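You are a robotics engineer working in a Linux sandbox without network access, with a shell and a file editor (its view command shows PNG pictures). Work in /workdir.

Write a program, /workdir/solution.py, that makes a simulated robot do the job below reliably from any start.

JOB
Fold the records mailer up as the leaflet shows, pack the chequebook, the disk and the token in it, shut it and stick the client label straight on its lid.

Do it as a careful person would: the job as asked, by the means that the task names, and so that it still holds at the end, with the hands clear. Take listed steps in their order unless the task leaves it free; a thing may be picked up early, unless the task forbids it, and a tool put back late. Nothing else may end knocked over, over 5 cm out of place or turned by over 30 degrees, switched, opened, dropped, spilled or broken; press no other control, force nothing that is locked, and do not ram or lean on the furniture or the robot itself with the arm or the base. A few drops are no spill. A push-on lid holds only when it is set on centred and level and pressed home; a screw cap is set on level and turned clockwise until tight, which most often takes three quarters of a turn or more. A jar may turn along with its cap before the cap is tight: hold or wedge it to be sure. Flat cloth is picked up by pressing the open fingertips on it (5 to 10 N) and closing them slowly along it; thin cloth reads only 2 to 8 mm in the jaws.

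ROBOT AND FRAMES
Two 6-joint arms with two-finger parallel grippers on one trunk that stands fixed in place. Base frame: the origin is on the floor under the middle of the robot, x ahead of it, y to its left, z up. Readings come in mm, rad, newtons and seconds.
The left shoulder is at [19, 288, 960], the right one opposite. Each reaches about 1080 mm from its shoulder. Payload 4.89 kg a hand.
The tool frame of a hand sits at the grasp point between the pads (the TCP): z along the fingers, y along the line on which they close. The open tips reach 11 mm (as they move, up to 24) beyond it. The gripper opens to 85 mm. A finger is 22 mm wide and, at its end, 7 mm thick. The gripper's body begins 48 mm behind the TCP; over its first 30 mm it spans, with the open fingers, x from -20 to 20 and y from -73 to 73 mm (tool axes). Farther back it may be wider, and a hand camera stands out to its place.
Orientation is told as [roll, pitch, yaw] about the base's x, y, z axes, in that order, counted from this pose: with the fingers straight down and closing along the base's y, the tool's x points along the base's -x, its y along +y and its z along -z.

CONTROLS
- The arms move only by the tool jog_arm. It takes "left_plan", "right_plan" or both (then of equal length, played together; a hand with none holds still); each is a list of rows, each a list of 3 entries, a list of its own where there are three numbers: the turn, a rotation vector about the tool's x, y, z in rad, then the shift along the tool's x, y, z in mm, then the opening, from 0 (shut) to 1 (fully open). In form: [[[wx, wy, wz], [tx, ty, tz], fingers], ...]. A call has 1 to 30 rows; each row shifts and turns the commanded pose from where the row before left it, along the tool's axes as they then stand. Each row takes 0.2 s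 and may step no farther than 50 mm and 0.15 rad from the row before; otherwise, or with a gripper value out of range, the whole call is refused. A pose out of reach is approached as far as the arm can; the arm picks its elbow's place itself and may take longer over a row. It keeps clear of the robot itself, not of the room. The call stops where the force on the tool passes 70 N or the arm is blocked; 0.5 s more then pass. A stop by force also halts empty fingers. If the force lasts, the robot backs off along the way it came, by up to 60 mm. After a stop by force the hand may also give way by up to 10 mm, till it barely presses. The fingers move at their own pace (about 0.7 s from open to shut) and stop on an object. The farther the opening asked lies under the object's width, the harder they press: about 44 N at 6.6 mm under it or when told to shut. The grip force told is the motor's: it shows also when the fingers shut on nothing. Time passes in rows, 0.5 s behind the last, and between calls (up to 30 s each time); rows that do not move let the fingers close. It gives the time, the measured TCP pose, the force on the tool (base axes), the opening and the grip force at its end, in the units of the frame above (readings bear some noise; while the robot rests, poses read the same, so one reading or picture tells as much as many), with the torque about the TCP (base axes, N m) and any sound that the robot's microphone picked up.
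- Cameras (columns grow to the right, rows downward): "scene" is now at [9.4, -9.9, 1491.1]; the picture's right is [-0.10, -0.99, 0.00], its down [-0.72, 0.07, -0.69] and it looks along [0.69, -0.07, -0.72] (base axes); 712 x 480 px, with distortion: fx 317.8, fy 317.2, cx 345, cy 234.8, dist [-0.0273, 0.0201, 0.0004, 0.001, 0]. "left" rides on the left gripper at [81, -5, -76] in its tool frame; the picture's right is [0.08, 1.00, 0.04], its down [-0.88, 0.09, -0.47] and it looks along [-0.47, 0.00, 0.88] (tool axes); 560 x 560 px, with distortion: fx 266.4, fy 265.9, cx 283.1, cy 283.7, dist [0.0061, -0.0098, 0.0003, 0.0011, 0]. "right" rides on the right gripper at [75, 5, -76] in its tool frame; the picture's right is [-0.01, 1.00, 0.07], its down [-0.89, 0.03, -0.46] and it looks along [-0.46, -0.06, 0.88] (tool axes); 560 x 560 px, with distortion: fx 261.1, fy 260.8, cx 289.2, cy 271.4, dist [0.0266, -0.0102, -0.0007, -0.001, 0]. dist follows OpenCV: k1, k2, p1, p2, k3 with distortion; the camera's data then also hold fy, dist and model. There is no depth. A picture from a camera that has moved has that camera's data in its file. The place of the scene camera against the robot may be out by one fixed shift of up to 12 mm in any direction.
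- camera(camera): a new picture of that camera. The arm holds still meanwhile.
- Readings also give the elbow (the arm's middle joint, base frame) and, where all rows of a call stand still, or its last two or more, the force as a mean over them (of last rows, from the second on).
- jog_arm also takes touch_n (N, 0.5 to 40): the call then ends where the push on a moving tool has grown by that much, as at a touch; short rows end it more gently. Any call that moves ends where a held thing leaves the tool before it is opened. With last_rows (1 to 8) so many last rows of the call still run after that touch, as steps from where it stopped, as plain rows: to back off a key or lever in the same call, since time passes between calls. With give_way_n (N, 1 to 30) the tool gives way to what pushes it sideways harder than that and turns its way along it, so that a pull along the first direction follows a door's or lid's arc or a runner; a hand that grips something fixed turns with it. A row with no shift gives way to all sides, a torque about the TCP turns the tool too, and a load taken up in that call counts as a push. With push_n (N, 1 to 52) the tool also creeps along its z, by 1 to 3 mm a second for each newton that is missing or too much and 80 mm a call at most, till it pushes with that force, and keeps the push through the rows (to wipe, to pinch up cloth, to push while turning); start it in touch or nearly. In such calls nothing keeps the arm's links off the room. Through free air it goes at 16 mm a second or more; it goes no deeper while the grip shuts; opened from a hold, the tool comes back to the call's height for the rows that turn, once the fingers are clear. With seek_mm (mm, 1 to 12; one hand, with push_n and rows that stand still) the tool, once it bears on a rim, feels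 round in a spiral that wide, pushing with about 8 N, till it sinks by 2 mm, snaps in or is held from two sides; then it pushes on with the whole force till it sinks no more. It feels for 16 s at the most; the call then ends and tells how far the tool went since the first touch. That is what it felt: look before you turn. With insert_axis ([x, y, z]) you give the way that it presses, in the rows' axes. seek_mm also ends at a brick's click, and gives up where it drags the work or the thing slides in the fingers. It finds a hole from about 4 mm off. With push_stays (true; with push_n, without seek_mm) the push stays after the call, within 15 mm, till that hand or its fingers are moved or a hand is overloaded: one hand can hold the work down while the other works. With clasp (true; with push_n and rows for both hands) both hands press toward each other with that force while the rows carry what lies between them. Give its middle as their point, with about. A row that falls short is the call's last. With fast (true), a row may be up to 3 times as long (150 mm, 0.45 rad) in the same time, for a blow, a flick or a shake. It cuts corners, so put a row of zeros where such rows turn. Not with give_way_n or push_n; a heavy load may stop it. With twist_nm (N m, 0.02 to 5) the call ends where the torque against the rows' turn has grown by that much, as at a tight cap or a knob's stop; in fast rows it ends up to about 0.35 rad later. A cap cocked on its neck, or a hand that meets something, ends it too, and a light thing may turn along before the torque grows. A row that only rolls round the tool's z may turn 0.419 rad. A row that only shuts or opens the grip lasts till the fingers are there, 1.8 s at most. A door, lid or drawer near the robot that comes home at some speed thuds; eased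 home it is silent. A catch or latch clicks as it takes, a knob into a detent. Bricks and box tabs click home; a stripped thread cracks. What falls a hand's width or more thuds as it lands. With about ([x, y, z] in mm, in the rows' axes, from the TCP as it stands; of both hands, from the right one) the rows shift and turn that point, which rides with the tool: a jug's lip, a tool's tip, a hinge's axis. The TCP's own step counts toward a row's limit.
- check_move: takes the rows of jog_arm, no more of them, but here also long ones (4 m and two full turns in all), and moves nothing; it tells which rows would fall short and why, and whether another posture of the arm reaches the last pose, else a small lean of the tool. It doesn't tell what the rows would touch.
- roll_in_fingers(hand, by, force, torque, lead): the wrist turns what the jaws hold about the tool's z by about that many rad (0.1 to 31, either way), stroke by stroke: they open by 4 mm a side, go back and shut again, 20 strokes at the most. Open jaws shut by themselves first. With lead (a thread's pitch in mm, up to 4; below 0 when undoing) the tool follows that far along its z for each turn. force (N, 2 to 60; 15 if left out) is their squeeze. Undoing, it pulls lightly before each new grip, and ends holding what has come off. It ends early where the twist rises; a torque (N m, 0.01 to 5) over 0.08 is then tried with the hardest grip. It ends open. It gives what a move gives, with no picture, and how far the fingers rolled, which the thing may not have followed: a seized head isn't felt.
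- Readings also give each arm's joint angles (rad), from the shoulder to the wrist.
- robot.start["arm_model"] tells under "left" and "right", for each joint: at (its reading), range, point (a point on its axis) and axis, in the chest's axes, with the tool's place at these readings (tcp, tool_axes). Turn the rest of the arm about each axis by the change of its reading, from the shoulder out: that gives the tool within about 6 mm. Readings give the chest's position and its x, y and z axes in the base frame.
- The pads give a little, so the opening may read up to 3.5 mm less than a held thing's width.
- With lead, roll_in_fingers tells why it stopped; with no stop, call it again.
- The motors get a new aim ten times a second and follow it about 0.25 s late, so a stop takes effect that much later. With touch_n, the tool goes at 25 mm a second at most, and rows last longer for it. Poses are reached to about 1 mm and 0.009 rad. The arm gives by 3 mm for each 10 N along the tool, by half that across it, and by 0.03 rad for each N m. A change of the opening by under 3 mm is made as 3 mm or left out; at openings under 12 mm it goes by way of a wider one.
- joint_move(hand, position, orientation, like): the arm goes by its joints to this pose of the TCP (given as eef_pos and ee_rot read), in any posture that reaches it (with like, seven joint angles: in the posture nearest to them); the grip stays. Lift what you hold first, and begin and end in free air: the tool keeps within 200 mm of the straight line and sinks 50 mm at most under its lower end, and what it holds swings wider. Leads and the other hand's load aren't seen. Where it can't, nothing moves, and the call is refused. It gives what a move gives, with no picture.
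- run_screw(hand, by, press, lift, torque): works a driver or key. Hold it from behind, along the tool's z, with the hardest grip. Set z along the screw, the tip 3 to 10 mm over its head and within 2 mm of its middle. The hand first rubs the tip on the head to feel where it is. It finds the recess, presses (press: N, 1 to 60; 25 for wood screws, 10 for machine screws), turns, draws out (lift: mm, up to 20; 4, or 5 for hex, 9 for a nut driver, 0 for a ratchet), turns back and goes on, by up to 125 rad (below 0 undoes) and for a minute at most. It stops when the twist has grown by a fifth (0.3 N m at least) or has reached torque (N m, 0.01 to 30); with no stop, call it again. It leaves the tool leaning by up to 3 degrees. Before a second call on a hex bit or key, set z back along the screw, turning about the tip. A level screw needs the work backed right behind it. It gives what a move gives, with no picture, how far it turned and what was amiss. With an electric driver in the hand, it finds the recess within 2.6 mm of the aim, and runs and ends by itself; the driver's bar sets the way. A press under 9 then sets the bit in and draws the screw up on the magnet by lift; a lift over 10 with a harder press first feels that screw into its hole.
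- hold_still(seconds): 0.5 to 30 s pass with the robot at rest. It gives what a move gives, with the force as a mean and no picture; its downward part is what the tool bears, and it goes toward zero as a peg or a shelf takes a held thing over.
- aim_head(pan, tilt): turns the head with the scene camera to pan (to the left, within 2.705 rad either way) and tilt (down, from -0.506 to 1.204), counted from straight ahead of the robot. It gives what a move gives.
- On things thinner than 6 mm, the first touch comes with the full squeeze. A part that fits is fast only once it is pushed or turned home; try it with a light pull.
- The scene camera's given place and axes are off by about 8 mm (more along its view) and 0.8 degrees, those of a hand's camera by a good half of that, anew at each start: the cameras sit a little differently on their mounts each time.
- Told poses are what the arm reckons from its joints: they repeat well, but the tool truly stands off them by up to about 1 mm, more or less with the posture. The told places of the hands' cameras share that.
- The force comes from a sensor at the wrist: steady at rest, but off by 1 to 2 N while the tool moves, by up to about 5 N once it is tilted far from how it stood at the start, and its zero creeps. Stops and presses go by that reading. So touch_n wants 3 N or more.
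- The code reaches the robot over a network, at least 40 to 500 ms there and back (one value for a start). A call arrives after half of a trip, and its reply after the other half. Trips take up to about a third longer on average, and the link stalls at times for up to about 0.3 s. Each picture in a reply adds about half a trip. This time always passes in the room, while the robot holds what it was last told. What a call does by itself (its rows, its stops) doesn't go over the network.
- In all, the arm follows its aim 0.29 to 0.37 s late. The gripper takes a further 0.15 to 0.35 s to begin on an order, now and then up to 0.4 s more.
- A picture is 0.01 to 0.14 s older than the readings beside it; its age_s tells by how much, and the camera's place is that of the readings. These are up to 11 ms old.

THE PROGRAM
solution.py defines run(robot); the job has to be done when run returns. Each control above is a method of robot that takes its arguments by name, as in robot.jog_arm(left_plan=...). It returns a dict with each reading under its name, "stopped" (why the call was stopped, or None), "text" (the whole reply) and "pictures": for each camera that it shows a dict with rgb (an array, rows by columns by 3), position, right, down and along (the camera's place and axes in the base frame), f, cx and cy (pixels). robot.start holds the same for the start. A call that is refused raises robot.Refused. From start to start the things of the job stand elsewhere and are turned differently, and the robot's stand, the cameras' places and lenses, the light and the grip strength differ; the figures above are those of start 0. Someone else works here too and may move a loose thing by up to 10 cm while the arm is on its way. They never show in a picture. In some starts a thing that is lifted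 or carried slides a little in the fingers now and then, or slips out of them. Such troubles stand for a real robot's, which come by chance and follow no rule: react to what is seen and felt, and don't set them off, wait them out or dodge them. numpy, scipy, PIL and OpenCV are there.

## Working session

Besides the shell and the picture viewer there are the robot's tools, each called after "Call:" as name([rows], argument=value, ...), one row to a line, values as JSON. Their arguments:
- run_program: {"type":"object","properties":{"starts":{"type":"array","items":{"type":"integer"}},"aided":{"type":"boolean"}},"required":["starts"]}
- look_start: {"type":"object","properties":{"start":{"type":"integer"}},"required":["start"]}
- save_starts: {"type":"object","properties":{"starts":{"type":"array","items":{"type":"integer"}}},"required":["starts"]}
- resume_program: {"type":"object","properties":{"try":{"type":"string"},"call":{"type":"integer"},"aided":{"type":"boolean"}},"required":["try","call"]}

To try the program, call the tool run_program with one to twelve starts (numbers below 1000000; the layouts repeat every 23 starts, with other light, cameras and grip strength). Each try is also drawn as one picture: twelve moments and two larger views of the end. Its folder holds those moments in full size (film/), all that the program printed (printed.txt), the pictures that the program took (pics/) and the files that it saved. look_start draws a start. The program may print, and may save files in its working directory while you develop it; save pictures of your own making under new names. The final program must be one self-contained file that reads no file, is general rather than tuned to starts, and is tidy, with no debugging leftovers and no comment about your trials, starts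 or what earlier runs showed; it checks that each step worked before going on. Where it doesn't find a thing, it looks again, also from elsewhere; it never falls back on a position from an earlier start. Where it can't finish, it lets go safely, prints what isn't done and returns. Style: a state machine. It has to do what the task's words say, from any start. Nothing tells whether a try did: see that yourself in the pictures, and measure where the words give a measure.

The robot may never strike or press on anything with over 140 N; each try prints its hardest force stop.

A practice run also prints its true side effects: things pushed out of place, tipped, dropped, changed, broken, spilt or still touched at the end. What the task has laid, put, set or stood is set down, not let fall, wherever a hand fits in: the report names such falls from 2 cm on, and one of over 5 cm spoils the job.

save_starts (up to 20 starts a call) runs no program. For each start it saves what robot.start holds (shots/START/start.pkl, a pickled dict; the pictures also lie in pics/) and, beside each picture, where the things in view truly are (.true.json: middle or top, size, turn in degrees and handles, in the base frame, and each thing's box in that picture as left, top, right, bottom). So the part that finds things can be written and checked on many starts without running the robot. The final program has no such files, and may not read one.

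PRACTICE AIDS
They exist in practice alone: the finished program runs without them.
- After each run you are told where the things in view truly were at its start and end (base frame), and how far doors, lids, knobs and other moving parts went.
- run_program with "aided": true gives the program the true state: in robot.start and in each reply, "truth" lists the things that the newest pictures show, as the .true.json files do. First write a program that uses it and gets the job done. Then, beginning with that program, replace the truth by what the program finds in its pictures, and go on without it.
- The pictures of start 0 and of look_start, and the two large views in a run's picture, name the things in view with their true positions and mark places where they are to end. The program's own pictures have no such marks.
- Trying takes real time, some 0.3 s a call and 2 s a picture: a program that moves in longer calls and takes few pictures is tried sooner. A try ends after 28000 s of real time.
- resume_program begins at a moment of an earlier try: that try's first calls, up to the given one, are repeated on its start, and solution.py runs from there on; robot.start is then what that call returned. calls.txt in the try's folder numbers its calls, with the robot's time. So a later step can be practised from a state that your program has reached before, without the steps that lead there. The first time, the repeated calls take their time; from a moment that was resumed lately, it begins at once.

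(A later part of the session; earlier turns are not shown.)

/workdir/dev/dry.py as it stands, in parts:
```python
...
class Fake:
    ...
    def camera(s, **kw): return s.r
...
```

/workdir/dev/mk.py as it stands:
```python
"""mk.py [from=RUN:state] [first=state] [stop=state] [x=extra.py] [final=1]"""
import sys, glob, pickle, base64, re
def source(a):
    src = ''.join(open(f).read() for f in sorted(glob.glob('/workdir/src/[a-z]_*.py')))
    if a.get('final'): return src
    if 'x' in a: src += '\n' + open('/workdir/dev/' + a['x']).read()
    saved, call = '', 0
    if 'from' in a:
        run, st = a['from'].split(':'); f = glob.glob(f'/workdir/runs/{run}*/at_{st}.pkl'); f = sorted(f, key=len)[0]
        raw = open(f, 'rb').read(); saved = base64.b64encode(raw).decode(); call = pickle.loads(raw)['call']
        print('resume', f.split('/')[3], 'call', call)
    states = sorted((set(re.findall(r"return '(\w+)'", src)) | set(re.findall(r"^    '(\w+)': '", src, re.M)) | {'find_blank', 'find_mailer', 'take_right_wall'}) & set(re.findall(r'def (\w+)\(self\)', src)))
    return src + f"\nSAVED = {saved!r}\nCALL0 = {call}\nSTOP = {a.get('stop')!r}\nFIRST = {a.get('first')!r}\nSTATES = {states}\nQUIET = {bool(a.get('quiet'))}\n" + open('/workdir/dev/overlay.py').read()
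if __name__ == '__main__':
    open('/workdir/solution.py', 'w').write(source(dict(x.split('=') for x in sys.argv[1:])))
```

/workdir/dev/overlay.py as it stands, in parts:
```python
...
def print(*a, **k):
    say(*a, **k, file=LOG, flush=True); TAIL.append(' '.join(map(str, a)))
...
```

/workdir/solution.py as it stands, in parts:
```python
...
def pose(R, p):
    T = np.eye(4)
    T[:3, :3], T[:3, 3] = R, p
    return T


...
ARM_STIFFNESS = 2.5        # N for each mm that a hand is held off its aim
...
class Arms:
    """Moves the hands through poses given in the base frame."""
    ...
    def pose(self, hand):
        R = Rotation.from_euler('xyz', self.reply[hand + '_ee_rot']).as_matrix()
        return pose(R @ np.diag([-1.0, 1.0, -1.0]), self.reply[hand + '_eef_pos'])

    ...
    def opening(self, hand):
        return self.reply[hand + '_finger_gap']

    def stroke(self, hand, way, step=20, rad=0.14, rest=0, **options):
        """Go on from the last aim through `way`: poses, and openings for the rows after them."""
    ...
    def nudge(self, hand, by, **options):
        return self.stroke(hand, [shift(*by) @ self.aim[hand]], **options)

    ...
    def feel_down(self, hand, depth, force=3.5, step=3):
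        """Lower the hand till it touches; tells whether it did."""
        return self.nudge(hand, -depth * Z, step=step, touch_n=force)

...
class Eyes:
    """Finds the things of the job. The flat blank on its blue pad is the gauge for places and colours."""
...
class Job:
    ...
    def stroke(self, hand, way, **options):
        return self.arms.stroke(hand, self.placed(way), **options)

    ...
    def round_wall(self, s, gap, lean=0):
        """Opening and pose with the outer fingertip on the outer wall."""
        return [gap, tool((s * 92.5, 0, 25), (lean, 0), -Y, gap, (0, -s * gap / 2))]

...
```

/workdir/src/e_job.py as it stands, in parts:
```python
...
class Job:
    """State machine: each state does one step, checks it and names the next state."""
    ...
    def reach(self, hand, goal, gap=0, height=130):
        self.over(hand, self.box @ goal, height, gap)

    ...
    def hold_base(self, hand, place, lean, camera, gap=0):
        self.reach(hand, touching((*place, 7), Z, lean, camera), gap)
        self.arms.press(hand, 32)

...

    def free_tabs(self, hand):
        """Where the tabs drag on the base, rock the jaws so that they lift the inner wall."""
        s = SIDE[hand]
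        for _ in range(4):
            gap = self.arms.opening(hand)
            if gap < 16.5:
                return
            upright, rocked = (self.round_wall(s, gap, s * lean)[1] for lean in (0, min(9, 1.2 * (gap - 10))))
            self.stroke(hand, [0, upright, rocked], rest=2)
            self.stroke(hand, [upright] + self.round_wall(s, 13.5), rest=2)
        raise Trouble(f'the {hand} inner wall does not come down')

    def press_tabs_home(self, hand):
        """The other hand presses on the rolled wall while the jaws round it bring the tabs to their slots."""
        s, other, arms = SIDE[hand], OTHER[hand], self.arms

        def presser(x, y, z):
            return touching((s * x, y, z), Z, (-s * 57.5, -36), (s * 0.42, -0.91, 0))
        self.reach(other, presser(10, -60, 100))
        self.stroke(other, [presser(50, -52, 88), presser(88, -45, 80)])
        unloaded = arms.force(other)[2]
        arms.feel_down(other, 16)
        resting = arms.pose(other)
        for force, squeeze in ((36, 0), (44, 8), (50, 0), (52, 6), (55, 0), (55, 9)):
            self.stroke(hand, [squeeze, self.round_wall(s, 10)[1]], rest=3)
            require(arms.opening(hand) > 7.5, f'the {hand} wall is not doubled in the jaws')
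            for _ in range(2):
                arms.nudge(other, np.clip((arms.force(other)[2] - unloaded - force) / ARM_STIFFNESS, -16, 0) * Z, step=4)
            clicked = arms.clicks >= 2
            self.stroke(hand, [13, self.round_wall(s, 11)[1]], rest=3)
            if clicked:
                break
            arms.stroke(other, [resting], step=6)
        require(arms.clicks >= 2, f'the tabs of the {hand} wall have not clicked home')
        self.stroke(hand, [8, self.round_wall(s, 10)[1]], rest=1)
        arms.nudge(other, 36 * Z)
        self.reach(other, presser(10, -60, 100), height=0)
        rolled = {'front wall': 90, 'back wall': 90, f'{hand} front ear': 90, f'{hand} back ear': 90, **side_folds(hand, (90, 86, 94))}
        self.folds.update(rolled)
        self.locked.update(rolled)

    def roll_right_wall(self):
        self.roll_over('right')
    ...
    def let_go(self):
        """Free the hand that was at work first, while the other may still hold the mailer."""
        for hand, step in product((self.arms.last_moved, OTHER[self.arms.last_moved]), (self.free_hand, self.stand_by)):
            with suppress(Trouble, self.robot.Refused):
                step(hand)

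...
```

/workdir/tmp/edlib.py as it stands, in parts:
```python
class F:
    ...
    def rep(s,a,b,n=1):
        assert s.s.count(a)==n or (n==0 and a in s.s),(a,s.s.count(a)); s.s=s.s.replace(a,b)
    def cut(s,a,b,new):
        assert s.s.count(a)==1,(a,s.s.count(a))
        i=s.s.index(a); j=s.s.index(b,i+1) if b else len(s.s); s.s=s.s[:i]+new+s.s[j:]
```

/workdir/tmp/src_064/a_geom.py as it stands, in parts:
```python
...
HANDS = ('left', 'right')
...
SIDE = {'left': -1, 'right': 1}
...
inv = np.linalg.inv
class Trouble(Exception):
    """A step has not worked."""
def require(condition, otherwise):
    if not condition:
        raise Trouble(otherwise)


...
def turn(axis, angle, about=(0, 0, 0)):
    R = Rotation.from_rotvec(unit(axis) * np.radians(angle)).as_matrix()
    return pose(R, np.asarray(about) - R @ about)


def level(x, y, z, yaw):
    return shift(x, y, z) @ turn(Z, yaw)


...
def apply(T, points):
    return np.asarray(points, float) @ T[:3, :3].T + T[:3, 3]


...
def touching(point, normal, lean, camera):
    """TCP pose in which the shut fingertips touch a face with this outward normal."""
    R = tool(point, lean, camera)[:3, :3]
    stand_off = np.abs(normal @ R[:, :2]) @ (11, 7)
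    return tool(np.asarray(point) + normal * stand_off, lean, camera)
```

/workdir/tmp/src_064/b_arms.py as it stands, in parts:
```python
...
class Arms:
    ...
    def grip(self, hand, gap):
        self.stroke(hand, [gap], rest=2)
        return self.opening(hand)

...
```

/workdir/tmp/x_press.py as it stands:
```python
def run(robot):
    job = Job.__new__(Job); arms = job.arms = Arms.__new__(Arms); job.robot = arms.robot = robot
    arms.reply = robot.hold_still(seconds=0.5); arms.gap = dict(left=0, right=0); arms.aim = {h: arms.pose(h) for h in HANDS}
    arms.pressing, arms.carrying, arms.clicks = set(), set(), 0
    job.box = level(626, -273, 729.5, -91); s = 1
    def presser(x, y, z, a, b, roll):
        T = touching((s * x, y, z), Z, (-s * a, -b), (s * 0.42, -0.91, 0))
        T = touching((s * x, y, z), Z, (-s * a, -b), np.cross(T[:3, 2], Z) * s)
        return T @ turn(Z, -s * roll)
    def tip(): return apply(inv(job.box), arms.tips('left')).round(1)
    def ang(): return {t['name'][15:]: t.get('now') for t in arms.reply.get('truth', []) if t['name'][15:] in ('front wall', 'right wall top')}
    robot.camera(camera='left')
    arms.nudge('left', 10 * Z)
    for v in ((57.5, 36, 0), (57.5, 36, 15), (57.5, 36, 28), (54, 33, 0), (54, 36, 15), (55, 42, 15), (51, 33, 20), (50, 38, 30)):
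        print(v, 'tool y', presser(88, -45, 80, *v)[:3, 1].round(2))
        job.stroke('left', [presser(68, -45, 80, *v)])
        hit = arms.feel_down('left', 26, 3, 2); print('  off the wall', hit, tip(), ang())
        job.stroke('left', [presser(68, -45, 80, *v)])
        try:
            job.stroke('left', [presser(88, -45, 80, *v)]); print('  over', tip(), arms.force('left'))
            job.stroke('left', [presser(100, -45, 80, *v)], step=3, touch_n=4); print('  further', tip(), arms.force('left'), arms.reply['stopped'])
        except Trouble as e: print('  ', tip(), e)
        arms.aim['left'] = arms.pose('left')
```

Call:
resume_program(try="065_start96", call=187, aided=true)

```text
start 96: the program ran to its end; ended at 423 s after 43 calls; force stops 0; side effects: records right side is still touched; records right inner is still touched; picture: runs/071_start96/film.png
truly, at the start (base frame, mm): records mailer middle [724.0, -493.0, 731.0], turned -66.0 degrees; chequebook middle [618.0, -160.0, 737.0], turned 179.0 degrees; records mailer inside top [728.0, -492.0, 732.0], turned -66.0 degrees; disk middle [524.0, -163.0, 737.0], turned -65.0 degrees; token middle [750.0, -129.0, 737.0], turned -161.0 degrees; client label middle [983.0, -598.0, 800.0], turned -52.0 degrees; records mailer left inner wall middle [644.0, -310.0, 731.0], turned to -0.0 degrees (shut 90.0, open 0.0); records mailer front wall middle [639.0, -531.0, 731.0], turned to 0.0 degrees (shut 90.0, open 0.0); records mailer right front ear middle [685.0, -635.0, 731.0], turned to -0.0 degrees (shut 90.0, open 0.0); records mailer left front ear middle [594.0, -426.0, 731.0], turned to -0.0 degrees (shut 90.0, open 0.0); records mailer left wall top middle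 [659.0, -344.0, 731.0], turned to -0.0 degrees (shut 90.0, open 0.0); records mailer left outer wall middle [674.0, -378.0, 731.0], turned to 0.0 degrees (shut 90.0, open 0.0)
truly, at the end (base frame, mm): records mailer middle [626.0, -274.0, 731.0], turned -91.0 degrees; chequebook middle [331.0, -163.0, 733.0], turned -141.0 degrees; disk middle [414.0, -98.0, 734.0], turned -141.0 degrees; token middle [485.0, -39.0, 733.0], turned -141.0 degrees; client label middle [983.0, -598.0, 800.0], turned -51.0 degrees; records mailer right inner wall middle [625.0, -358.0, 769.0], turned to 112.8 degrees (shut 90.0, open 0.0); records mailer right outer wall middle [625.0, -364.0, 766.0], turned to 90.0 degrees (shut 90.0, open 0.0); records mailer right wall top middle [625.0, -361.0, 801.0], turned to 67.2 degrees (shut 90.0, open 0.0); records mailer right front ear middle [588.0, -361.0, 767.0], turned to 89.6 degrees (shut 90.0, open 0.0); records mailer front wall middle [563.0, -273.0, 765.0], turned to 82.6 degrees (shut 90.0, open 0.0); records mailer back wall middle [689.0, -274.0, 765.0], turned to 82.6 degrees (shut 90.0, open 0.0); records mailer right lid wing middle [717.0, -380.0, 851.0], turned to -1.5 degrees (shut 90.0, open 0.0); records mailer lid middle [718.0, -275.0, 851.0], turned to -17.4 degrees (shut 90.0, open 0.0); records mailer left front ear middle [590.0, -185.0, 767.0], turned to 89.5 degrees (shut 90.0, open 0.0); records mailer left back ear middle [665.0, -179.0, 767.0], turned to 73.7 degrees (shut 90.0, open 0.0); blue desk pad middle [795.0, -434.0, 727.0], turned -51.0 degrees
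truly, parts that move: records mailer left inner wall turns from 90 (shut) to 0 (open) degrees: -0 at the start, -0 to -0 on the way, -0 at the end; records mailer front wall turns from 90 (shut) to 0 (open) degrees: 0 at the start, 0 to 82.7 on the way, 82.6 at the end; records mailer right front ear turns from 90 (shut) to 0 (open) degrees: -0 at the start, -0 to 89.6 on the way, 89.6 at the end; records mailer left front ear turns from 90 (shut) to 0 (open) degrees: -0 at the start, -0 to 89.5 on the way, 89.5 at the end; records mailer left wall top turns from 90 (shut) to 0 (open) degrees: -0 at the start, -0 to -0 on the way, -0 at the end; records mailer left outer wall turns from 90 (shut) to 0 (open) degrees: 0 at the start, 0 to 0 on the way, 0 at the end; records mailer right inner wall turns from 90 (shut) to 0 (open) degrees: 110.6 at the start, 110.6 to 112.8 on the way, 112.8 at the end; records mailer right outer wall turns from 90 (shut) to 0 (open) degrees: 90 at the start, 90 to 90 on the way, 90 at the end
(57.5, 36, 0) tool y [-0.45 -0.21 -0.87]
  off the wall True [ 70.2 -45.5  71.4] {'right wall top': 69.2, 'front wall': 82.7}
  over [ 87.3 -44.8  86. ] [-0.7 -1.4  1. ]
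  further [ 98.3 -44.8  87.1] [-0.7  0.5  1.1] None
(57.5, 36, 15) tool y [-0.33 -0.44 -0.84]
  off the wall True [ 68.7 -45.2  73.7] {'right wall top': 69.0, 'front wall': 82.7}
  over [ 88.5 -44.6  86.1] [-1.  -1.2  0.8]
  further [100.4 -45.   85.6] [-0.9 -2.   0.9] None
(57.5, 36, 28) tool y [-0.2  -0.61 -0.76]
  off the wall True [ 68.4 -45.1  70.9] {'right wall top': 68.7, 'front wall': 82.7}
  over [ 88.  -45.9  86.6] [-1.1 -1.4  0.7]
  further [100.  -45.2  86.5] [-0.9 -1.4  1.2] None
(54, 33, 0) tool y [-0.5  -0.23 -0.84]
  off the wall True [ 67.5 -44.6  70.7] {'right wall top': 68.4, 'front wall': 82.7}
  over [ 88.6 -45.2  86. ] [-0.6 -1.6  1.2]
  further [ 95.6 -45.3  86.1] [-0.8 -0.9  0.7] stopped in row 4 (left hand): the force on the tool changed by as much as was asked (hand on the other arm); the commanded pose now lies on the row's line, as far along as the tool got
(54, 36, 15) tool y [-0.34 -0.47 -0.81]
  off the wall True [ 68.  -45.4  70.3] {'right wall top': 68.0, 'front wall': 82.7}
  over [ 88.4 -45.4  86.5] [-0.7 -1.3  0.8]
  further [100.  -44.6  85.6] [-0.9 -1.1  1. ] None
(55, 42, 15) tool y [-0.28 -0.48 -0.83]
  off the wall True [ 68.1 -45.7  69.5] {'right wall top': 67.8, 'front wall': 82.7}
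  over [ 87.7 -45.   85.7] [-0.5 -1.4  0.8]
  further [100.7 -45.   86.2] [-0.7 -0.8  0.8] None
(51, 33, 20) tool y [-0.33 -0.56 -0.76]
  off the wall True [ 68.  -44.7  67.3] {'right wall top': 67.6, 'front wall': 82.7}
  over [ 88.  -45.4  85.8] [-0.7 -1.5  1. ]
  further [ 99.6 -44.5  85.5] [-0.6 -1.4  0.9] None
(50, 38, 30) tool y [-0.14 -0.69 -0.71]
  off the wall True [ 68.  -45.2  64. ] {'right wall top': 67.3, 'front wall': 82.7}
  over [ 88.3 -45.5  85.6] [-0.8 -1.2  0.7]
  further [ 99.5 -46.   86.1] [-0.8 -1.3  1.1] None
```

```bash
cd /workdir && python3 - <<'E'
s = open('tmp/x_press.py').read()
s = s[:s.index("    for v in (")] + '''    for v in ((57.5, 36, 0), (51, 33, 15), (48, 31, 20), (46, 33, 25), (50, 30, 20)):
        job.stroke('left', [presser(68, -45, 80, *v)]); job.stroke('left', [presser(68, -45, 72, *v)])
        hit = arms.feel_down('left', 22, 3, 0.8); print(v, 'off the wall', hit, tip()[2], end=' ')
        job.stroke('left', [presser(68, -45, 80, *v)])
        for to in ((108, -45), (88, -20), (88, -65)):
            job.stroke('left', [presser(88, -45, 80, *v)])
            hit = job.stroke('left', [presser(*to, 80, *v)], step=2, touch_n=4); print(hit, tip()[:2], end=' ')
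        job.stroke('left', [presser(88, -45, 80, *v)]); arms.feel_down('left', 22, 3, 0.8); print('wall', tip()[2])
        job.stroke('left', [presser(88, -45, 80, *v)])
    unloaded = arms.force('left')[2]; arms.feel_down('left', 16); resting = arms.pose('left')
    for force, squeeze in ((36, 0), (44, 8), (50, 0)):
        job.stroke('right', [squeeze, job.round_wall(s, 10)[1]], rest=3)
        for _ in range(2): arms.nudge('left', np.clip((arms.force('left')[2] - unloaded - force) / ARM_STIFFNESS, -16, 0) * Z, step=4)
        print(force, tip(), job.box[:3, :3].T @ arms.force('left'), ang(), arms.clicks)
        job.stroke('right', [13, job.round_wall(s, 11)[1]], rest=3); print('   ', ang(), arms.clicks)
        if force < 50: arms.stroke('left', [resting], step=6)
'''
open('tmp/x_press.py', 'w').write(s)
E
cat src/[a-z]_*.py tmp/x_press.py > solution.py
```

```text
(no output)
```

Call:
resume_program(try="065_start96", call=187, aided=true)

```text
start 96: the program ran to its end; ended at 511 s after 83 calls; force stops 0; side effects: records right side is still touched; records right roll is still touched; records right inner is still touched; picture: runs/072_start96/film.png
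truly, at the start (base frame, mm): records mailer middle [724.0, -493.0, 731.0], turned -66.0 degrees; chequebook middle [618.0, -160.0, 737.0], turned 179.0 degrees; records mailer inside top [728.0, -492.0, 732.0], turned -66.0 degrees; disk middle [524.0, -163.0, 737.0], turned -65.0 degrees; token middle [750.0, -129.0, 737.0], turned -161.0 degrees; client label middle [983.0, -598.0, 800.0], turned -52.0 degrees; records mailer left inner wall middle [644.0, -310.0, 731.0], turned to -0.0 degrees (shut 90.0, open 0.0); records mailer front wall middle [639.0, -531.0, 731.0], turned to 0.0 degrees (shut 90.0, open 0.0); records mailer right front ear middle [685.0, -635.0, 731.0], turned to -0.0 degrees (shut 90.0, open 0.0); records mailer left front ear middle [594.0, -426.0, 731.0], turned to -0.0 degrees (shut 90.0, open 0.0); records mailer left wall top middle [659.0, -344.0, 731.0], turned to -0.0 degrees (shut 90.0, open 0.0); records mailer left outer wall middle [674.0, -378.0, 731.0], turned to 0.0 degrees (shut 90.0, open 0.0)
truly, at the end (base frame, mm): records mailer middle [628.0, -273.0, 732.0], turned -91.0 degrees; chequebook middle [331.0, -163.0, 733.0], turned -141.0 degrees; disk middle [414.0, -98.0, 734.0], turned -141.0 degrees; token middle [485.0, -39.0, 733.0], turned -141.0 degrees; client label middle [983.0, -598.0, 800.0], turned -51.0 degrees; records mailer right inner wall middle [627.0, -358.0, 765.0], turned to 85.4 degrees (shut 90.0, open 0.0); records mailer right outer wall middle [627.0, -365.0, 766.0], turned to 89.6 degrees (shut 90.0, open 0.0); records mailer right wall top middle [627.0, -362.0, 800.0], turned to 94.9 degrees (shut 90.0, open 0.0); records mailer right front ear middle [593.0, -361.0, 765.0],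 turned to 89.5 degrees (shut 90.0, open 0.0); records mailer front wall middle [567.0, -273.0, 766.0], turned to 86.7 degrees (shut 90.0, open 0.0); records mailer back wall middle [689.0, -274.0, 766.0], turned to 86.5 degrees (shut 90.0, open 0.0); records mailer right lid wing middle [711.0, -380.0, 853.0], turned to -1.4 degrees (shut 90.0, open 0.0); records mailer lid middle [711.0, -275.0, 854.0], turned to -17.0 degrees (shut 90.0, open 0.0); blue desk pad middle [795.0, -434.0, 727.0], turned -51.0 degrees; records mailer tuck flap middle [743.0, -276.0, 937.0], turned to -1.1 degrees (shut 90.0, open 0.0); records mailer left outer wall middle [629.0, -148.0, 733.0], turned to 0.2 degrees (shut 90.0, open 0.0)
truly, parts that move: records mailer left inner wall turns from 90 (shut) to 0 (open) degrees: -0 at the start, -0 to -0 on the way, -0 at the end; records mailer front wall turns from 90 (shut) to 0 (open) degrees: 0 at the start, 0 to 86.7 on the way, 86.7 at the end; records mailer right front ear turns from 90 (shut) to 0 (open) degrees: -0 at the start, -0 to 89.7 on the way, 89.5 at the end; records mailer left front ear turns from 90 (shut) to 0 (open) degrees: -0 at the start, -0 to -0 on the way, -0 at the end; records mailer left wall top turns from 90 (shut) to 0 (open) degrees: -0 at the start, -0 to -0 on the way, -0 at the end; records mailer left outer wall turns from 90 (shut) to 0 (open) degrees: 0 at the start, 0 to 0.2 on the way, 0.2 at the end; records mailer right inner wall turns from 90 (shut) to 0 (open) degrees: 110.6 at the start, 85.4 to 114.7 on the way, 85.4 at the end; records mailer right outer wall turns from 90 (shut) to 0 (open) degrees: 90 at the start, 89.6 to 90.1 on the way, 89.6 at the end
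(57.5, 36, 0) off the wall True 71.0 True [100.  -44.1] True [ 88.2 -26.8] False [ 87.4 -64.8] wall 77.0
(51, 33, 15) off the wall True 67.6 False [108.2 -45.3] True [ 88.1 -26.4] False [ 87.6 -64.8] wall 76.1
(48, 31, 20) off the wall True 64.0 False [108.  -45.4] True [ 88.5 -24.3] False [ 87.8 -65. ] wall 75.5
(46, 33, 25) off the wall True 65.0 False [107.  -45.5] True [ 88.3 -23.6] False [ 88.2 -64.8] wall 75.5
(50, 30, 20) off the wall True 65.3 False [108.9 -45.7] True [ 89.4 -23.7] False [ 88.3 -64.1] wall 75.9
36 [ 87.8 -44.6  74.3] [-0.53533471 -3.70990792 30.5       ] {'right wall top': 65.5, 'front wall': 82.6} 0
    {'right wall top': 69.1, 'front wall': 82.7} 0
44 [ 87.9 -44.2  73.6] [ 0.14187054 -2.39788923 42.        ] {'right wall top': 71.6, 'front wall': 82.7} 0
    {'right wall top': 80.1, 'front wall': 83.2} 2
50 [ 87.2 -44.   71.5] [-3.35061543 -2.85891173 47.8       ] {'right wall top': 88.4, 'front wall': 84.3} 2
    {'right wall top': 94.9, 'front wall': 86.7} 2
```

```bash
cd /workdir && python3 - <<'E'
exec(open('src/a_geom.py').read())
for s in (1, -1):
    T = touching((0,0,0), Z, (-s*48, -31), (s*0.42,-0.91,0)); T = touching((0,0,0), Z, (-s*48,-31), np.cross(T[:3,2], Z)*s) @ turn(Z, -s*20); print(T[:3,:3].T.round(2))
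E
cat > tmp/ed.py <<'E'
from edlib import *
with F('src/e_job.py') as f:
    f.cut('    def free_tabs(self, hand):', '    def press_tabs_home(self, hand):', '''    def free_tabs(self, hand):
        """Squeeze the wall flat. Where its tabs drag on the base, rock the jaws so that they lift the inner wall."""
        s = SIDE[hand]
        for _ in range(7):
            self.stroke(hand, [0, self.round_wall(s, self.arms.opening(hand) - 2)[1]], rest=3)
            gap = self.arms.opening(hand)
            if gap < 11.5:
                self.stroke(hand, self.round_wall(s, 13.5), rest=2)
                return
            self.stroke(hand, [self.round_wall(s, gap, s * min(9, 1.2 * (gap - 8)))[1]], rest=2)
        raise Trouble(f'the {hand} inner wall does not come down')

''')
    f.rep("(-s * 57.5, -36), (s * 0.42, -0.91, 0))", "(-s * 48, -31), (s * 0.63, -0.73, 0.27))")
E
PYTHONPATH=tmp python3 tmp/ed.py
cat > tmp/x_letgo.py <<'E'

def run(robot):
    job = Job.__new__(Job); arms = job.arms = Arms.__new__(Arms); job.eyes = Eyes(robot)
    class R:
        Refused = robot.Refused
        def jog_arm(s, **k):
            r = robot.jog_arm(**k); h = [h for h in HANDS if h + '_plan' in k][0]
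            print(h, apply(inv(job.box), r[h + '_eef_pos']).round(), r[h + '_finger_gap'], {t['name'][15:]: t.get('now', t.get('tilt')) for t in r.get('truth', []) if t['name'][15:] in ('', 'front wall', 'back wall', 'right outer wall', 'right wall top', 'right inner wall') and 'mailer' in t['name']}); return r
    job.robot = arms.robot = R()
    arms.reply = robot.hold_still(seconds=0.5); arms.gap = dict(left=0, right=13); arms.aim = {h: arms.pose(h) for h in HANDS}
    arms.pressing, arms.carrying, arms.clicks, arms.last_moved = set(), set(), 0, 'left'
    job.box = level(626, -273, 729.5, -91); job.eyes.pad = level(795, -434, 729.5, -51)
    robot.camera(camera='scene')
    job.let_go()
E
cat src/[a-z]_*.py tmp/x_letgo.py > solution.py
```

```text
[[ 0.63 -0.73  0.27]
 [-0.35 -0.58 -0.74]
 [ 0.69  0.37 -0.62]]
[[-0.63 -0.73  0.27]
 [-0.35  0.58  0.74]
 [-0.69  0.37 -0.62]]
```

Call:
resume_program(try="065_start96", call=206, aided=true)

```text
start 96: the program ran to its end; ended at 400 s after 8 calls; force stops 0; side effects: none; picture: runs/073_start96/film.png
truly, at the start (base frame, mm): records mailer middle [724.0, -493.0, 731.0], turned -66.0 degrees; chequebook middle [618.0, -160.0, 737.0], turned 179.0 degrees; records mailer inside top [728.0, -492.0, 732.0], turned -66.0 degrees; disk middle [524.0, -163.0, 737.0], turned -65.0 degrees; token middle [750.0, -129.0, 737.0], turned -161.0 degrees; client label middle [983.0, -598.0, 800.0], turned -52.0 degrees; records mailer left inner wall middle [644.0, -310.0, 731.0], turned to -0.0 degrees (shut 90.0, open 0.0); records mailer front wall middle [639.0, -531.0, 731.0], turned to 0.0 degrees (shut 90.0, open 0.0); records mailer right front ear middle [685.0, -635.0, 731.0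], turned to -0.0 degrees (shut 90.0, open 0.0); records mailer left front ear middle [594.0, -426.0, 731.0], turned to -0.0 degrees (shut 90.0, open 0.0); records mailer left wall top middle [659.0, -344.0, 731.0], turned to -0.0 degrees (shut 90.0, open 0.0); records mailer left outer wall middle [674.0, -378.0, 731.0], turned to 0.0 degrees (shut 90.0, open 0.0)
truly, at the end (base frame, mm): records mailer middle [625.0, -294.0, 731.0], turned -89.0 degrees; chequebook middle [331.0, -163.0, 733.0], turned -141.0 degrees; records mailer inside top [629.0, -294.0, 732.0], turned -89.0 degrees; disk middle [414.0, -98.0, 734.0], turned -141.0 degrees; token middle [485.0, -39.0, 733.0], turned -141.0 degrees; client label middle [983.0, -598.0, 800.0], turned -51.0 degrees; records mailer right inner wall middle [627.0, -398.0, 802.0], turned to 72.8 degrees (shut 90.0, open 0.0); records mailer right wall top middle [627.0, -430.0, 787.0], turned to 37.4 degrees (shut 90.0, open 0.0); records mailer left lid wing middle [733.0, -188.0, 846.0], turned to 0.1 degrees (shut 90.0, open 0.0); records mailer right front ear middle [589.0, -384.0, 767.0], turned to 86.3 degrees (shut 90.0, open 0.0); records mailer right lid wing middle [736.0, -398.0, 845.0], turned to -1.4 degrees (shut 90.0, open 0.0); records mailer right outer wall middle [627.0, -408.0, 757.0], turned to 49.6 degrees (shut 90.0, open 0.0); records mailer left front ear middle [587.0, -207.0, 767.0], turned to 89.2 degrees (shut 90.0, open 0.0); records mailer right back ear middle [669.0, -384.0, 770.0], turned to 83.1 degrees (shut 90.0, open 0.0); records mailer front wall middle [562.0, -295.0, 765.0], turned to 82.1 degrees (shut 90.0, open 0.0); records mailer left inner wall middle [622.0, -94.0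, 732.0], turned to 0.6 degrees (shut 90.0, open 0.0)
truly, parts that move: records mailer left inner wall turns from 90 (shut) to 0 (open) degrees: -0 at the start, -0 to 0.6 on the way, 0.6 at the end; records mailer front wall turns from 90 (shut) to 0 (open) degrees: 0 at the start, 0 to 82.7 on the way, 82.1 at the end; records mailer right front ear turns from 90 (shut) to 0 (open) degrees: -0 at the start, -0 to 89.6 on the way, 86.3 at the end; records mailer left front ear turns from 90 (shut) to 0 (open) degrees: -0 at the start, -0 to 89.2 on the way, 89.2 at the end; records mailer left wall top turns from 90 (shut) to 0 (open) degrees: -0 at the start, -0 to -0 on the way, -0 at the end; records mailer left outer wall turns from 90 (shut) to 0 (open) degrees: 0 at the start, 0 to 0 on the way, 0 at the end; records mailer right inner wall turns from 90 (shut) to 0 (open) degrees: 110.6 at the start, 72.8 to 114.6 on the way, 72.8 at the end; records mailer right outer wall turns from 90 (shut) to 0 (open) degrees: 90 at the start, 49.6 to 90 on the way, 49.6 at the end
left [ 23. -76.  90.] 0.0 {'': 6, 'right outer wall': 90.0, 'right inner wall': 114.4, 'right wall top': 62.8, 'front wall': 82.1, 'back wall': 82.2}
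left [ 22. -77. 117.] 0.0 {'': 3, 'right outer wall': 90.0, 'right inner wall': 114.6, 'right wall top': 62.5, 'front wall': 82.1, 'back wall': 82.2}
left [-192.  -64.  301.] 85.2 {'': 3, 'right outer wall': 90.0, 'right inner wall': 114.6, 'right wall top': 62.4, 'back wall': 82.2, 'front wall': 82.1}
right [87. -1. 48.] 68.0 {'': 0, 'right inner wall': 86.6, 'right outer wall': 86.4, 'right wall top': 47.5, 'back wall': 81.9, 'front wall': 82.1}
right [ 87.  -1. 108.] 68.3 {'': 8, 'right inner wall': 76.3, 'right wall top': 38.1, 'right outer wall': 76.4, 'back wall': 81.5, 'front wall': 82.1}
right [158. -94. 302.] 85.2 {'': 0, 'right inner wall': 72.8, 'right wall top': 37.4, 'right outer wall': 49.6, 'front wall': 82.1, 'back wall': 74.1}
```

```bash
cd /workdir && cat > tmp/ed.py <<'E'
from edlib import *
with F('src/e_job.py') as f:
    f.rep('''        require(arms.clicks >= 2, f'the tabs of the {hand} wall have not clicked home')
''', '')
    f.rep('''        self.reach(other, presser(10, -60, 100), height=0)
''', '''        self.reach(other, presser(10, -60, 100), height=0)
        if arms.clicks < 2:
            self.hold_base(other, (-s * 30, -10), (-s * 16, 0), -s * X)    # or the wall upsets the box as it springs open
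            arms.grip(hand, 70)
            raise Trouble(f'the tabs of the {hand} wall have not clicked home')
''')
E
PYTHONPATH=tmp python3 tmp/ed.py
cat > dev/x_weak.py <<'E'
_press = Job.press_tabs_home; _done = set()
def _weak(self, hand):
    global ARM_STIFFNESS
    if hand in _done: return _press(self, hand)
    _done.add(hand); old = self.hold_base
    def hb(*a):
        global ARM_STIFFNESS
        ARM_STIFFNESS = 2.5; del self.hold_base; old(*a)
    self.hold_base = hb; ARM_STIFFNESS = 60
    try: _press(self, hand)
    finally: ARM_STIFFNESS = 2.5
Job.press_tabs_home = _weak
E
python3 dev/dry.py 2>&1 | tail -12; python3 dev/mk.py x=x_weak.py stop=fold_wings
```

```text
The above exception was the direct cause of the following exception:

Traceback (most recent call last):
  File "/workdir/dev/dry.py", line 67, in <module>
    for n, w in zip(ns, Pool(2).map(one, ns)):
                        ~~~~~~~~~~~^^^^^^^^^
AttributeError: '_F' object has no attribute 'match_if'
```

Call:
run_program(starts=[96,109,35], aided=true)

```text
start 96: the program ran to its end; ended at 1211 s after 656 calls; force stops 1, the hardest at 76 N; side effects: none; picture: runs/074_start96/film.png
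truly, at the start (base frame, mm): records mailer middle [724.0, -493.0, 731.0], turned -66.0 degrees; chequebook middle [618.0, -160.0, 737.0], turned 179.0 degrees; records mailer inside top [728.0, -492.0, 732.0], turned -66.0 degrees; disk middle [524.0, -163.0, 737.0], turned -65.0 degrees; token middle [750.0, -129.0, 737.0], turned -161.0 degrees; client label middle [983.0, -598.0, 800.0], turned -52.0 degrees; records mailer left inner wall middle [644.0, -310.0, 731.0], turned to -0.0 degrees (shut 90.0, open 0.0); records mailer front wall middle [639.0, -531.0, 731.0], turned to 0.0 degrees (shut 90.0, open 0.0); records mailer right front ear middle [685.0, -635.0, 731.0], turned to -0.0 degrees (shut 90.0, open 0.0); records mailer left front ear middle [594.0, -426.0, 731.0], turned to -0.0 degrees (shut 90.0, open 0.0); records mailer left wall top middle [659.0, -344.0, 731.0], turned to -0.0 degrees (shut 90.0, open 0.0); records mailer left outer wall middle [674.0, -378.0, 731.0], turned to 0.0 degrees (shut 90.0, open 0.0)
truly, at the end (base frame, mm): records mailer middle [643.0, -281.0, 731.0], turned -83.0 degrees; chequebook middle [331.0, -161.0, 733.0], turned -142.0 degrees; records mailer inside top [647.0, -280.0, 732.0], turned -83.0 degrees; disk middle [415.0, -95.0, 734.0], turned -141.0 degrees; token middle [484.0, -41.0, 733.0], turned -142.0 degrees; client label middle [984.0, -599.0, 800.0], turned -51.0 degrees; records mailer right inner wall middle [657.0, -392.0, 810.0], turned to 93.3 degrees (shut 90.0, open 0.0); records mailer left lid wing middle [730.0, -163.0, 849.0], turned to 0.3 degrees (shut 90.0, open 0.0); records mailer right wall top middle [661.0, -417.0, 787.0], turned to -1.9 degrees (shut 90.0, open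 0.0); records mailer right front ear middle [618.0, -374.0, 767.0], turned to 85.8 degrees (shut 90.0, open 0.0); records mailer left front ear middle [596.0, -203.0, 767.0], turned to 99.8 degrees (shut 90.0, open 0.0); records mailer right lid wing middle [758.0, -372.0, 849.0], turned to -0.8 degrees (shut 90.0, open 0.0); records mailer left back ear middle [672.0, -184.0, 769.0], turned to 78.4 degrees (shut 90.0, open 0.0); records mailer tuck flap middle [786.0, -262.0, 926.0], turned to -0.8 degrees (shut 90.0, open 0.0); records mailer left inner wall middle [617.0, -82.0, 733.0], turned to -0.1 degrees (shut 90.0, open 0.0); records mailer right outer wall middle [657.0, -393.0, 758.0], turned to 50.5 degrees (shut 90.0, open 0.0)
truly, parts that move: records mailer left inner wall turns from 90 (shut) to 0 (open) degrees: -0 at the start, -0.1 to 1.1 on the way, -0.1 at the end; records mailer front wall turns from 90 (shut) to 0 (open) degrees: 0 at the start, 0 to 160.9 on the way, 83.9 at the end; records mailer right front ear turns from 90 (shut) to 0 (open) degrees: -0 at the start, -74.1 to 169.1 on the way, 85.8 at the end; records mailer left front ear turns from 90 (shut) to 0 (open) degrees: -0 at the start, -36.8 to 172 on the way, 99.8 at the end; records mailer left wall top turns from 90 (shut) to 0 (open) degrees: -0 at the start, -0.1 to 4.4 on the way, 0.3 at the end; records mailer left outer wall turns from 90 (shut) to 0 (open) degrees: 0 at the start, 0 to 8.1 on the way, 1.2 at the end; records mailer back wall turns from 90 (shut) to 0 (open) degrees: -0 at the start, -0.5 to 158.1 on the way, 77.2 at the end; records mailer left back ear turns from 90 (shut) to 0 (open) degrees: 0 at the start, -62.9 to 168.3 on the way, 78.4 at the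 end
== roll_right_wall call 628 t=1147
lock_right_wall: the tabs of the right wall have not clicked home
roll_right_wall: the right inner wall does not come down
roll_right_wall: the right inner wall does not come down
square_walls: stopped in row 1 (right hand): the force on the tool passed its limit at 76 N (the readings are from after the stop); the commanded pose
roll_right_wall: the right inner wall does not come down
roll_right_wall: the right inner wall does not come down
roll_right_wall: the right inner wall does not come down
roll_right_wall: the right inner wall does not come down
Not done: fold the mailer, pack the chequebook, pack the disk, pack the token, shut the mailer, stick the label on

start 109: the program ran to its end; ended at 662 s after 334 calls; force stops 0; side effects: none; picture: runs/074_start109/film.png
truly, at the start (base frame, mm): records mailer middle [790.0, -317.0, 738.0], turned -35.0 degrees; chequebook middle [735.0, -46.0, 744.0], turned -30.0 degrees; records mailer inside top [792.0, -314.0, 739.0], turned -35.0 degrees; disk middle [577.0, -46.0, 745.0], turned -87.0 degrees; token middle [725.0, 77.0, 744.0], turned 27.0 degrees; client label middle [1064.0, -371.0, 807.0], turned -40.0 degrees; records mailer left front ear middle [644.0, -326.0, 738.0], turned to -0.0 degrees (shut 90.0, open 0.0); records mailer front wall middle [736.0, -393.0, 738.0], turned to 0.0 degrees (shut 90.0, open 0.0); records mailer left lid wing middle [812.0, -105.0, 738.0], turned to 0.0 degrees (shut 90.0, open 0.0); records mailer left inner wall middle [627.0, -200.0, 738.0], turned to -0.0 degrees (shut 90.0, open 0.0); records mailer left outer wall middle [688.0, -244.0, 738.0], turned to 0.0 degrees (shut 90.0, open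 0.0); records mailer left back ear middle [751.0, -176.0, 738.0], turned to 0.0 degrees (shut 90.0, open 0.0); records mailer right front ear middle [829.0, -458.0, 738.0], turned to -0.0 degrees (shut 90.0, open 0.0); records mailer left wall top middle [657.0, -222.0, 738.0], turned to -0.0 degrees (shut 90.0, open 0.0); records mailer right outer wall middle [892.0, -390.0, 738.0], turned to 0.0 degrees (shut 90.0, open 0.0); records mailer back wall middle [844.0, -241.0, 738.0], turned to -0.0 degrees (shut 90.0, open 0.0)
truly, at the end (base frame, mm): records mailer middle [641.0, -116.0, 738.0], turned -79.0 degrees; chequebook middle [342.0, -69.0, 740.0], turned 50.0 degrees; records mailer inside top [645.0, -115.0, 739.0], turned -79.0 degrees; disk middle [406.0, 7.0, 741.0], turned -130.0 degrees; token middle [462.0, 74.0, 740.0], turned 50.0 degrees; client label middle [1065.0, -372.0, 807.0], turned -40.0 degrees; records mailer left lid wing middle [696.0, 2.0, 862.0], turned to 0.3 degrees (shut 90.0, open 0.0); records mailer right lid wing middle [735.0, -205.0, 862.0], turned to 0.5 degrees (shut 90.0, open 0.0); records mailer tuck flap middle [740.0, -97.0, 947.0], turned to -1.2 degrees (shut 90.0, open 0.0); records mailer left wall top middle [625.0, -29.0, 807.0], turned to 88.6 degrees (shut 90.0, open 0.0); records mailer right wall top middle [658.0, -202.0, 807.0], turned to 93.0 degrees (shut 90.0, open 0.0); records mailer right front ear middle [625.0, -208.0, 771.0], turned to 89.5 degrees (shut 90.0, open 0.0); records mailer left front ear middle [592.0, -36.0, 771.0], turned to 89.5 degrees (shut 90.0, open 0.0); records mailer lid middle [716.0, -101.0, 862.0], turned to -15.0 degrees (shut 90.0, open 0.0); records mailer left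 outer wall middle [624.0, -26.0, 772.0], turned to 89.6 degrees (shut 90.0, open 0.0); records mailer left inner wall middle [626.0, -33.0, 773.0], turned to 90.8 degrees (shut 90.0, open 0.0)
truly, parts that move: records mailer left front ear turns from 90 (shut) to 0 (open) degrees: -0 at the start, -76 to 169.8 on the way, 89.5 at the end; records mailer front wall turns from 90 (shut) to 0 (open) degrees: 0 at the start, 0 to 161.3 on the way, 89.2 at the end; records mailer left lid wing turns from 90 (shut) to 0 (open) degrees: 0 at the start, 0 to 0.3 on the way, 0.3 at the end; records mailer left inner wall turns from 90 (shut) to 0 (open) degrees: -0 at the start, -0 to 112.5 on the way, 90.8 at the end; records mailer left outer wall turns from 90 (shut) to 0 (open) degrees: 0 at the start, 0 to 90.4 on the way, 89.6 at the end; records mailer left back ear turns from 90 (shut) to 0 (open) degrees: 0 at the start, -61.7 to 167.2 on the way, 89.5 at the end; records mailer right front ear turns from 90 (shut) to 0 (open) degrees: -0 at the start, -76 to 169.5 on the way, 89.5 at the end; records mailer left wall top turns from 90 (shut) to 0 (open) degrees: -0 at the start, -0 to 99.6 on the way, 88.6 at the end
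== fold_wings call 334 t=662
clear_space: the fingers had no room beside the chequebook
lock_right_wall: the tabs of the right wall have not clicked home

start 35: the program ran to its end; ended at 602 s after 311 calls; force stops 0; side effects: none; picture: runs/074_start35/film.png
truly, at the start (base frame, mm): records mailer middle [778.0, -176.0, 736.0], turned -36.0 degrees; chequebook middle [682.0, 89.0, 743.0], turned -70.0 degrees; records mailer inside top [780.0, -173.0, 738.0], turned -36.0 degrees; disk middle [529.0, 32.0, 743.0], turned -143.0 degrees; token middle [751.0, 164.0, 743.0], turned 28.0 degrees; client label middle [1051.0, -231.0, 805.0], turned -42.0 degrees; records mailer front wall middle [723.0, -251.0, 736.0], turned to 0.0 degrees (shut 90.0, open 0.0); records mailer left front ear middle [632.0, -183.0, 736.0], turned to -0.0 degrees (shut 90.0, open 0.0); records mailer right front ear middle [816.0, -317.0, 736.0], turned to -0.0 degrees (shut 90.0, open 0.0); records mailer left outer wall middle [677.0, -102.0, 736.0], turned to 0.0 degrees (shut 90.0, open 0.0); records mailer right outer wall middle [879.0, -250.0, 736.0], turned to 0.0 degrees (shut 90.0, open 0.0); records mailer left wall top middle [646.0, -80.0, 736.0], turned to -0.0 degrees (shut 90.0, open 0.0); records mailer right wall top middle [910.0, -272.0, 736.0], turned to -0.0 degrees (shut 90.0, open 0.0); records mailer left inner wall middle [616.0, -58.0, 736.0], turned to -0.0 degrees (shut 90.0, open 0.0); records mailer back wall middle [833.0, -100.0, 736.0], turned to -0.0 degrees (shut 90.0, open 0.0); blue desk pad middle [838.0, -101.0, 733.0], turned -42.0 degrees
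truly, at the end (base frame, mm): records mailer middle [638.0, 41.0, 736.0], turned -85.0 degrees; chequebook middle [366.0, 67.0, 739.0], turned -131.0 degrees; records mailer inside top [642.0, 41.0, 738.0], turned -85.0 degrees; disk middle [435.0, 146.0, 739.0], turned -132.0 degrees; token middle [495.0, 214.0, 739.0], turned 48.0 degrees; client label middle [1053.0, -231.0, 805.0], turned -42.0 degrees; records mailer left lid wing middle [704.0, 153.0, 860.0], turned to 0.0 degrees (shut 90.0, open 0.0); records mailer right lid wing middle [725.0, -57.0, 860.0], turned to -1.3 degrees (shut 90.0, open 0.0); records mailer left wall top middle [629.0, 128.0, 805.0], turned to 90.5 degrees (shut 90.0, open 0.0); records mailer right wall top middle [646.0, -46.0, 805.0], turned to 93.0 degrees (shut 90.0, open 0.0); records mailer tuck flap middle [740.0, 51.0, 944.0], turned to -0.9 degrees (shut 90.0, open 0.0); records mailer left front ear middle [596.0, 125.0, 770.0], turned to 89.5 degrees (shut 90.0, open 0.0); records mailer left outer wall middle [629.0, 131.0, 771.0], turned to 89.6 degrees (shut 90.0, open 0.0); records mailer lid middle [714.0, 48.0, 860.0], turned to -16.4 degrees (shut 90.0, open 0.0); records mailer left inner wall middle [630.0, 124.0, 771.0], turned to 89.0 degrees (shut 90.0, open 0.0); records mailer right outer wall middle [646.0, -50.0, 771.0], turned to 89.6 degrees (shut 90.0, open 0.0)
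truly, parts that move: records mailer front wall turns from 90 (shut) to 0 (open) degrees: 0 at the start, 0 to 161.7 on the way, 89.4 at the end; records mailer left front ear turns from 90 (shut) to 0 (open) degrees: -0 at the start, -78.9 to 170.6 on the way, 89.5 at the end; records mailer right front ear turns from 90 (shut) to 0 (open) degrees: -0 at the start, -78.9 to 169.6 on the way, 89.5 at the end; records mailer left outer wall turns from 90 (shut) to 0 (open) degrees: 0 at the start, 0 to 90.4 on the way, 89.6 at the end; records mailer right outer wall turns from 90 (shut) to 0 (open) degrees: 0 at the start, 0 to 90.5 on the way, 89.6 at the end; records mailer left wall top turns from 90 (shut) to 0 (open) degrees: -0 at the start, -0 to 97.6 on the way, 90.5 at the end; records mailer right wall top turns from 90 (shut) to 0 (open) degrees: -0 at the start, -0 to 94.9 on the way, 93 at the end; records mailer left inner wall turns from 90 (shut) to 0 (open) degrees: -0 at the start, -0 to 110.1 on the way, 89 at the end
== fold_wings call 311 t=602
lock_right_wall: the tabs of the right wall have not clicked home
```

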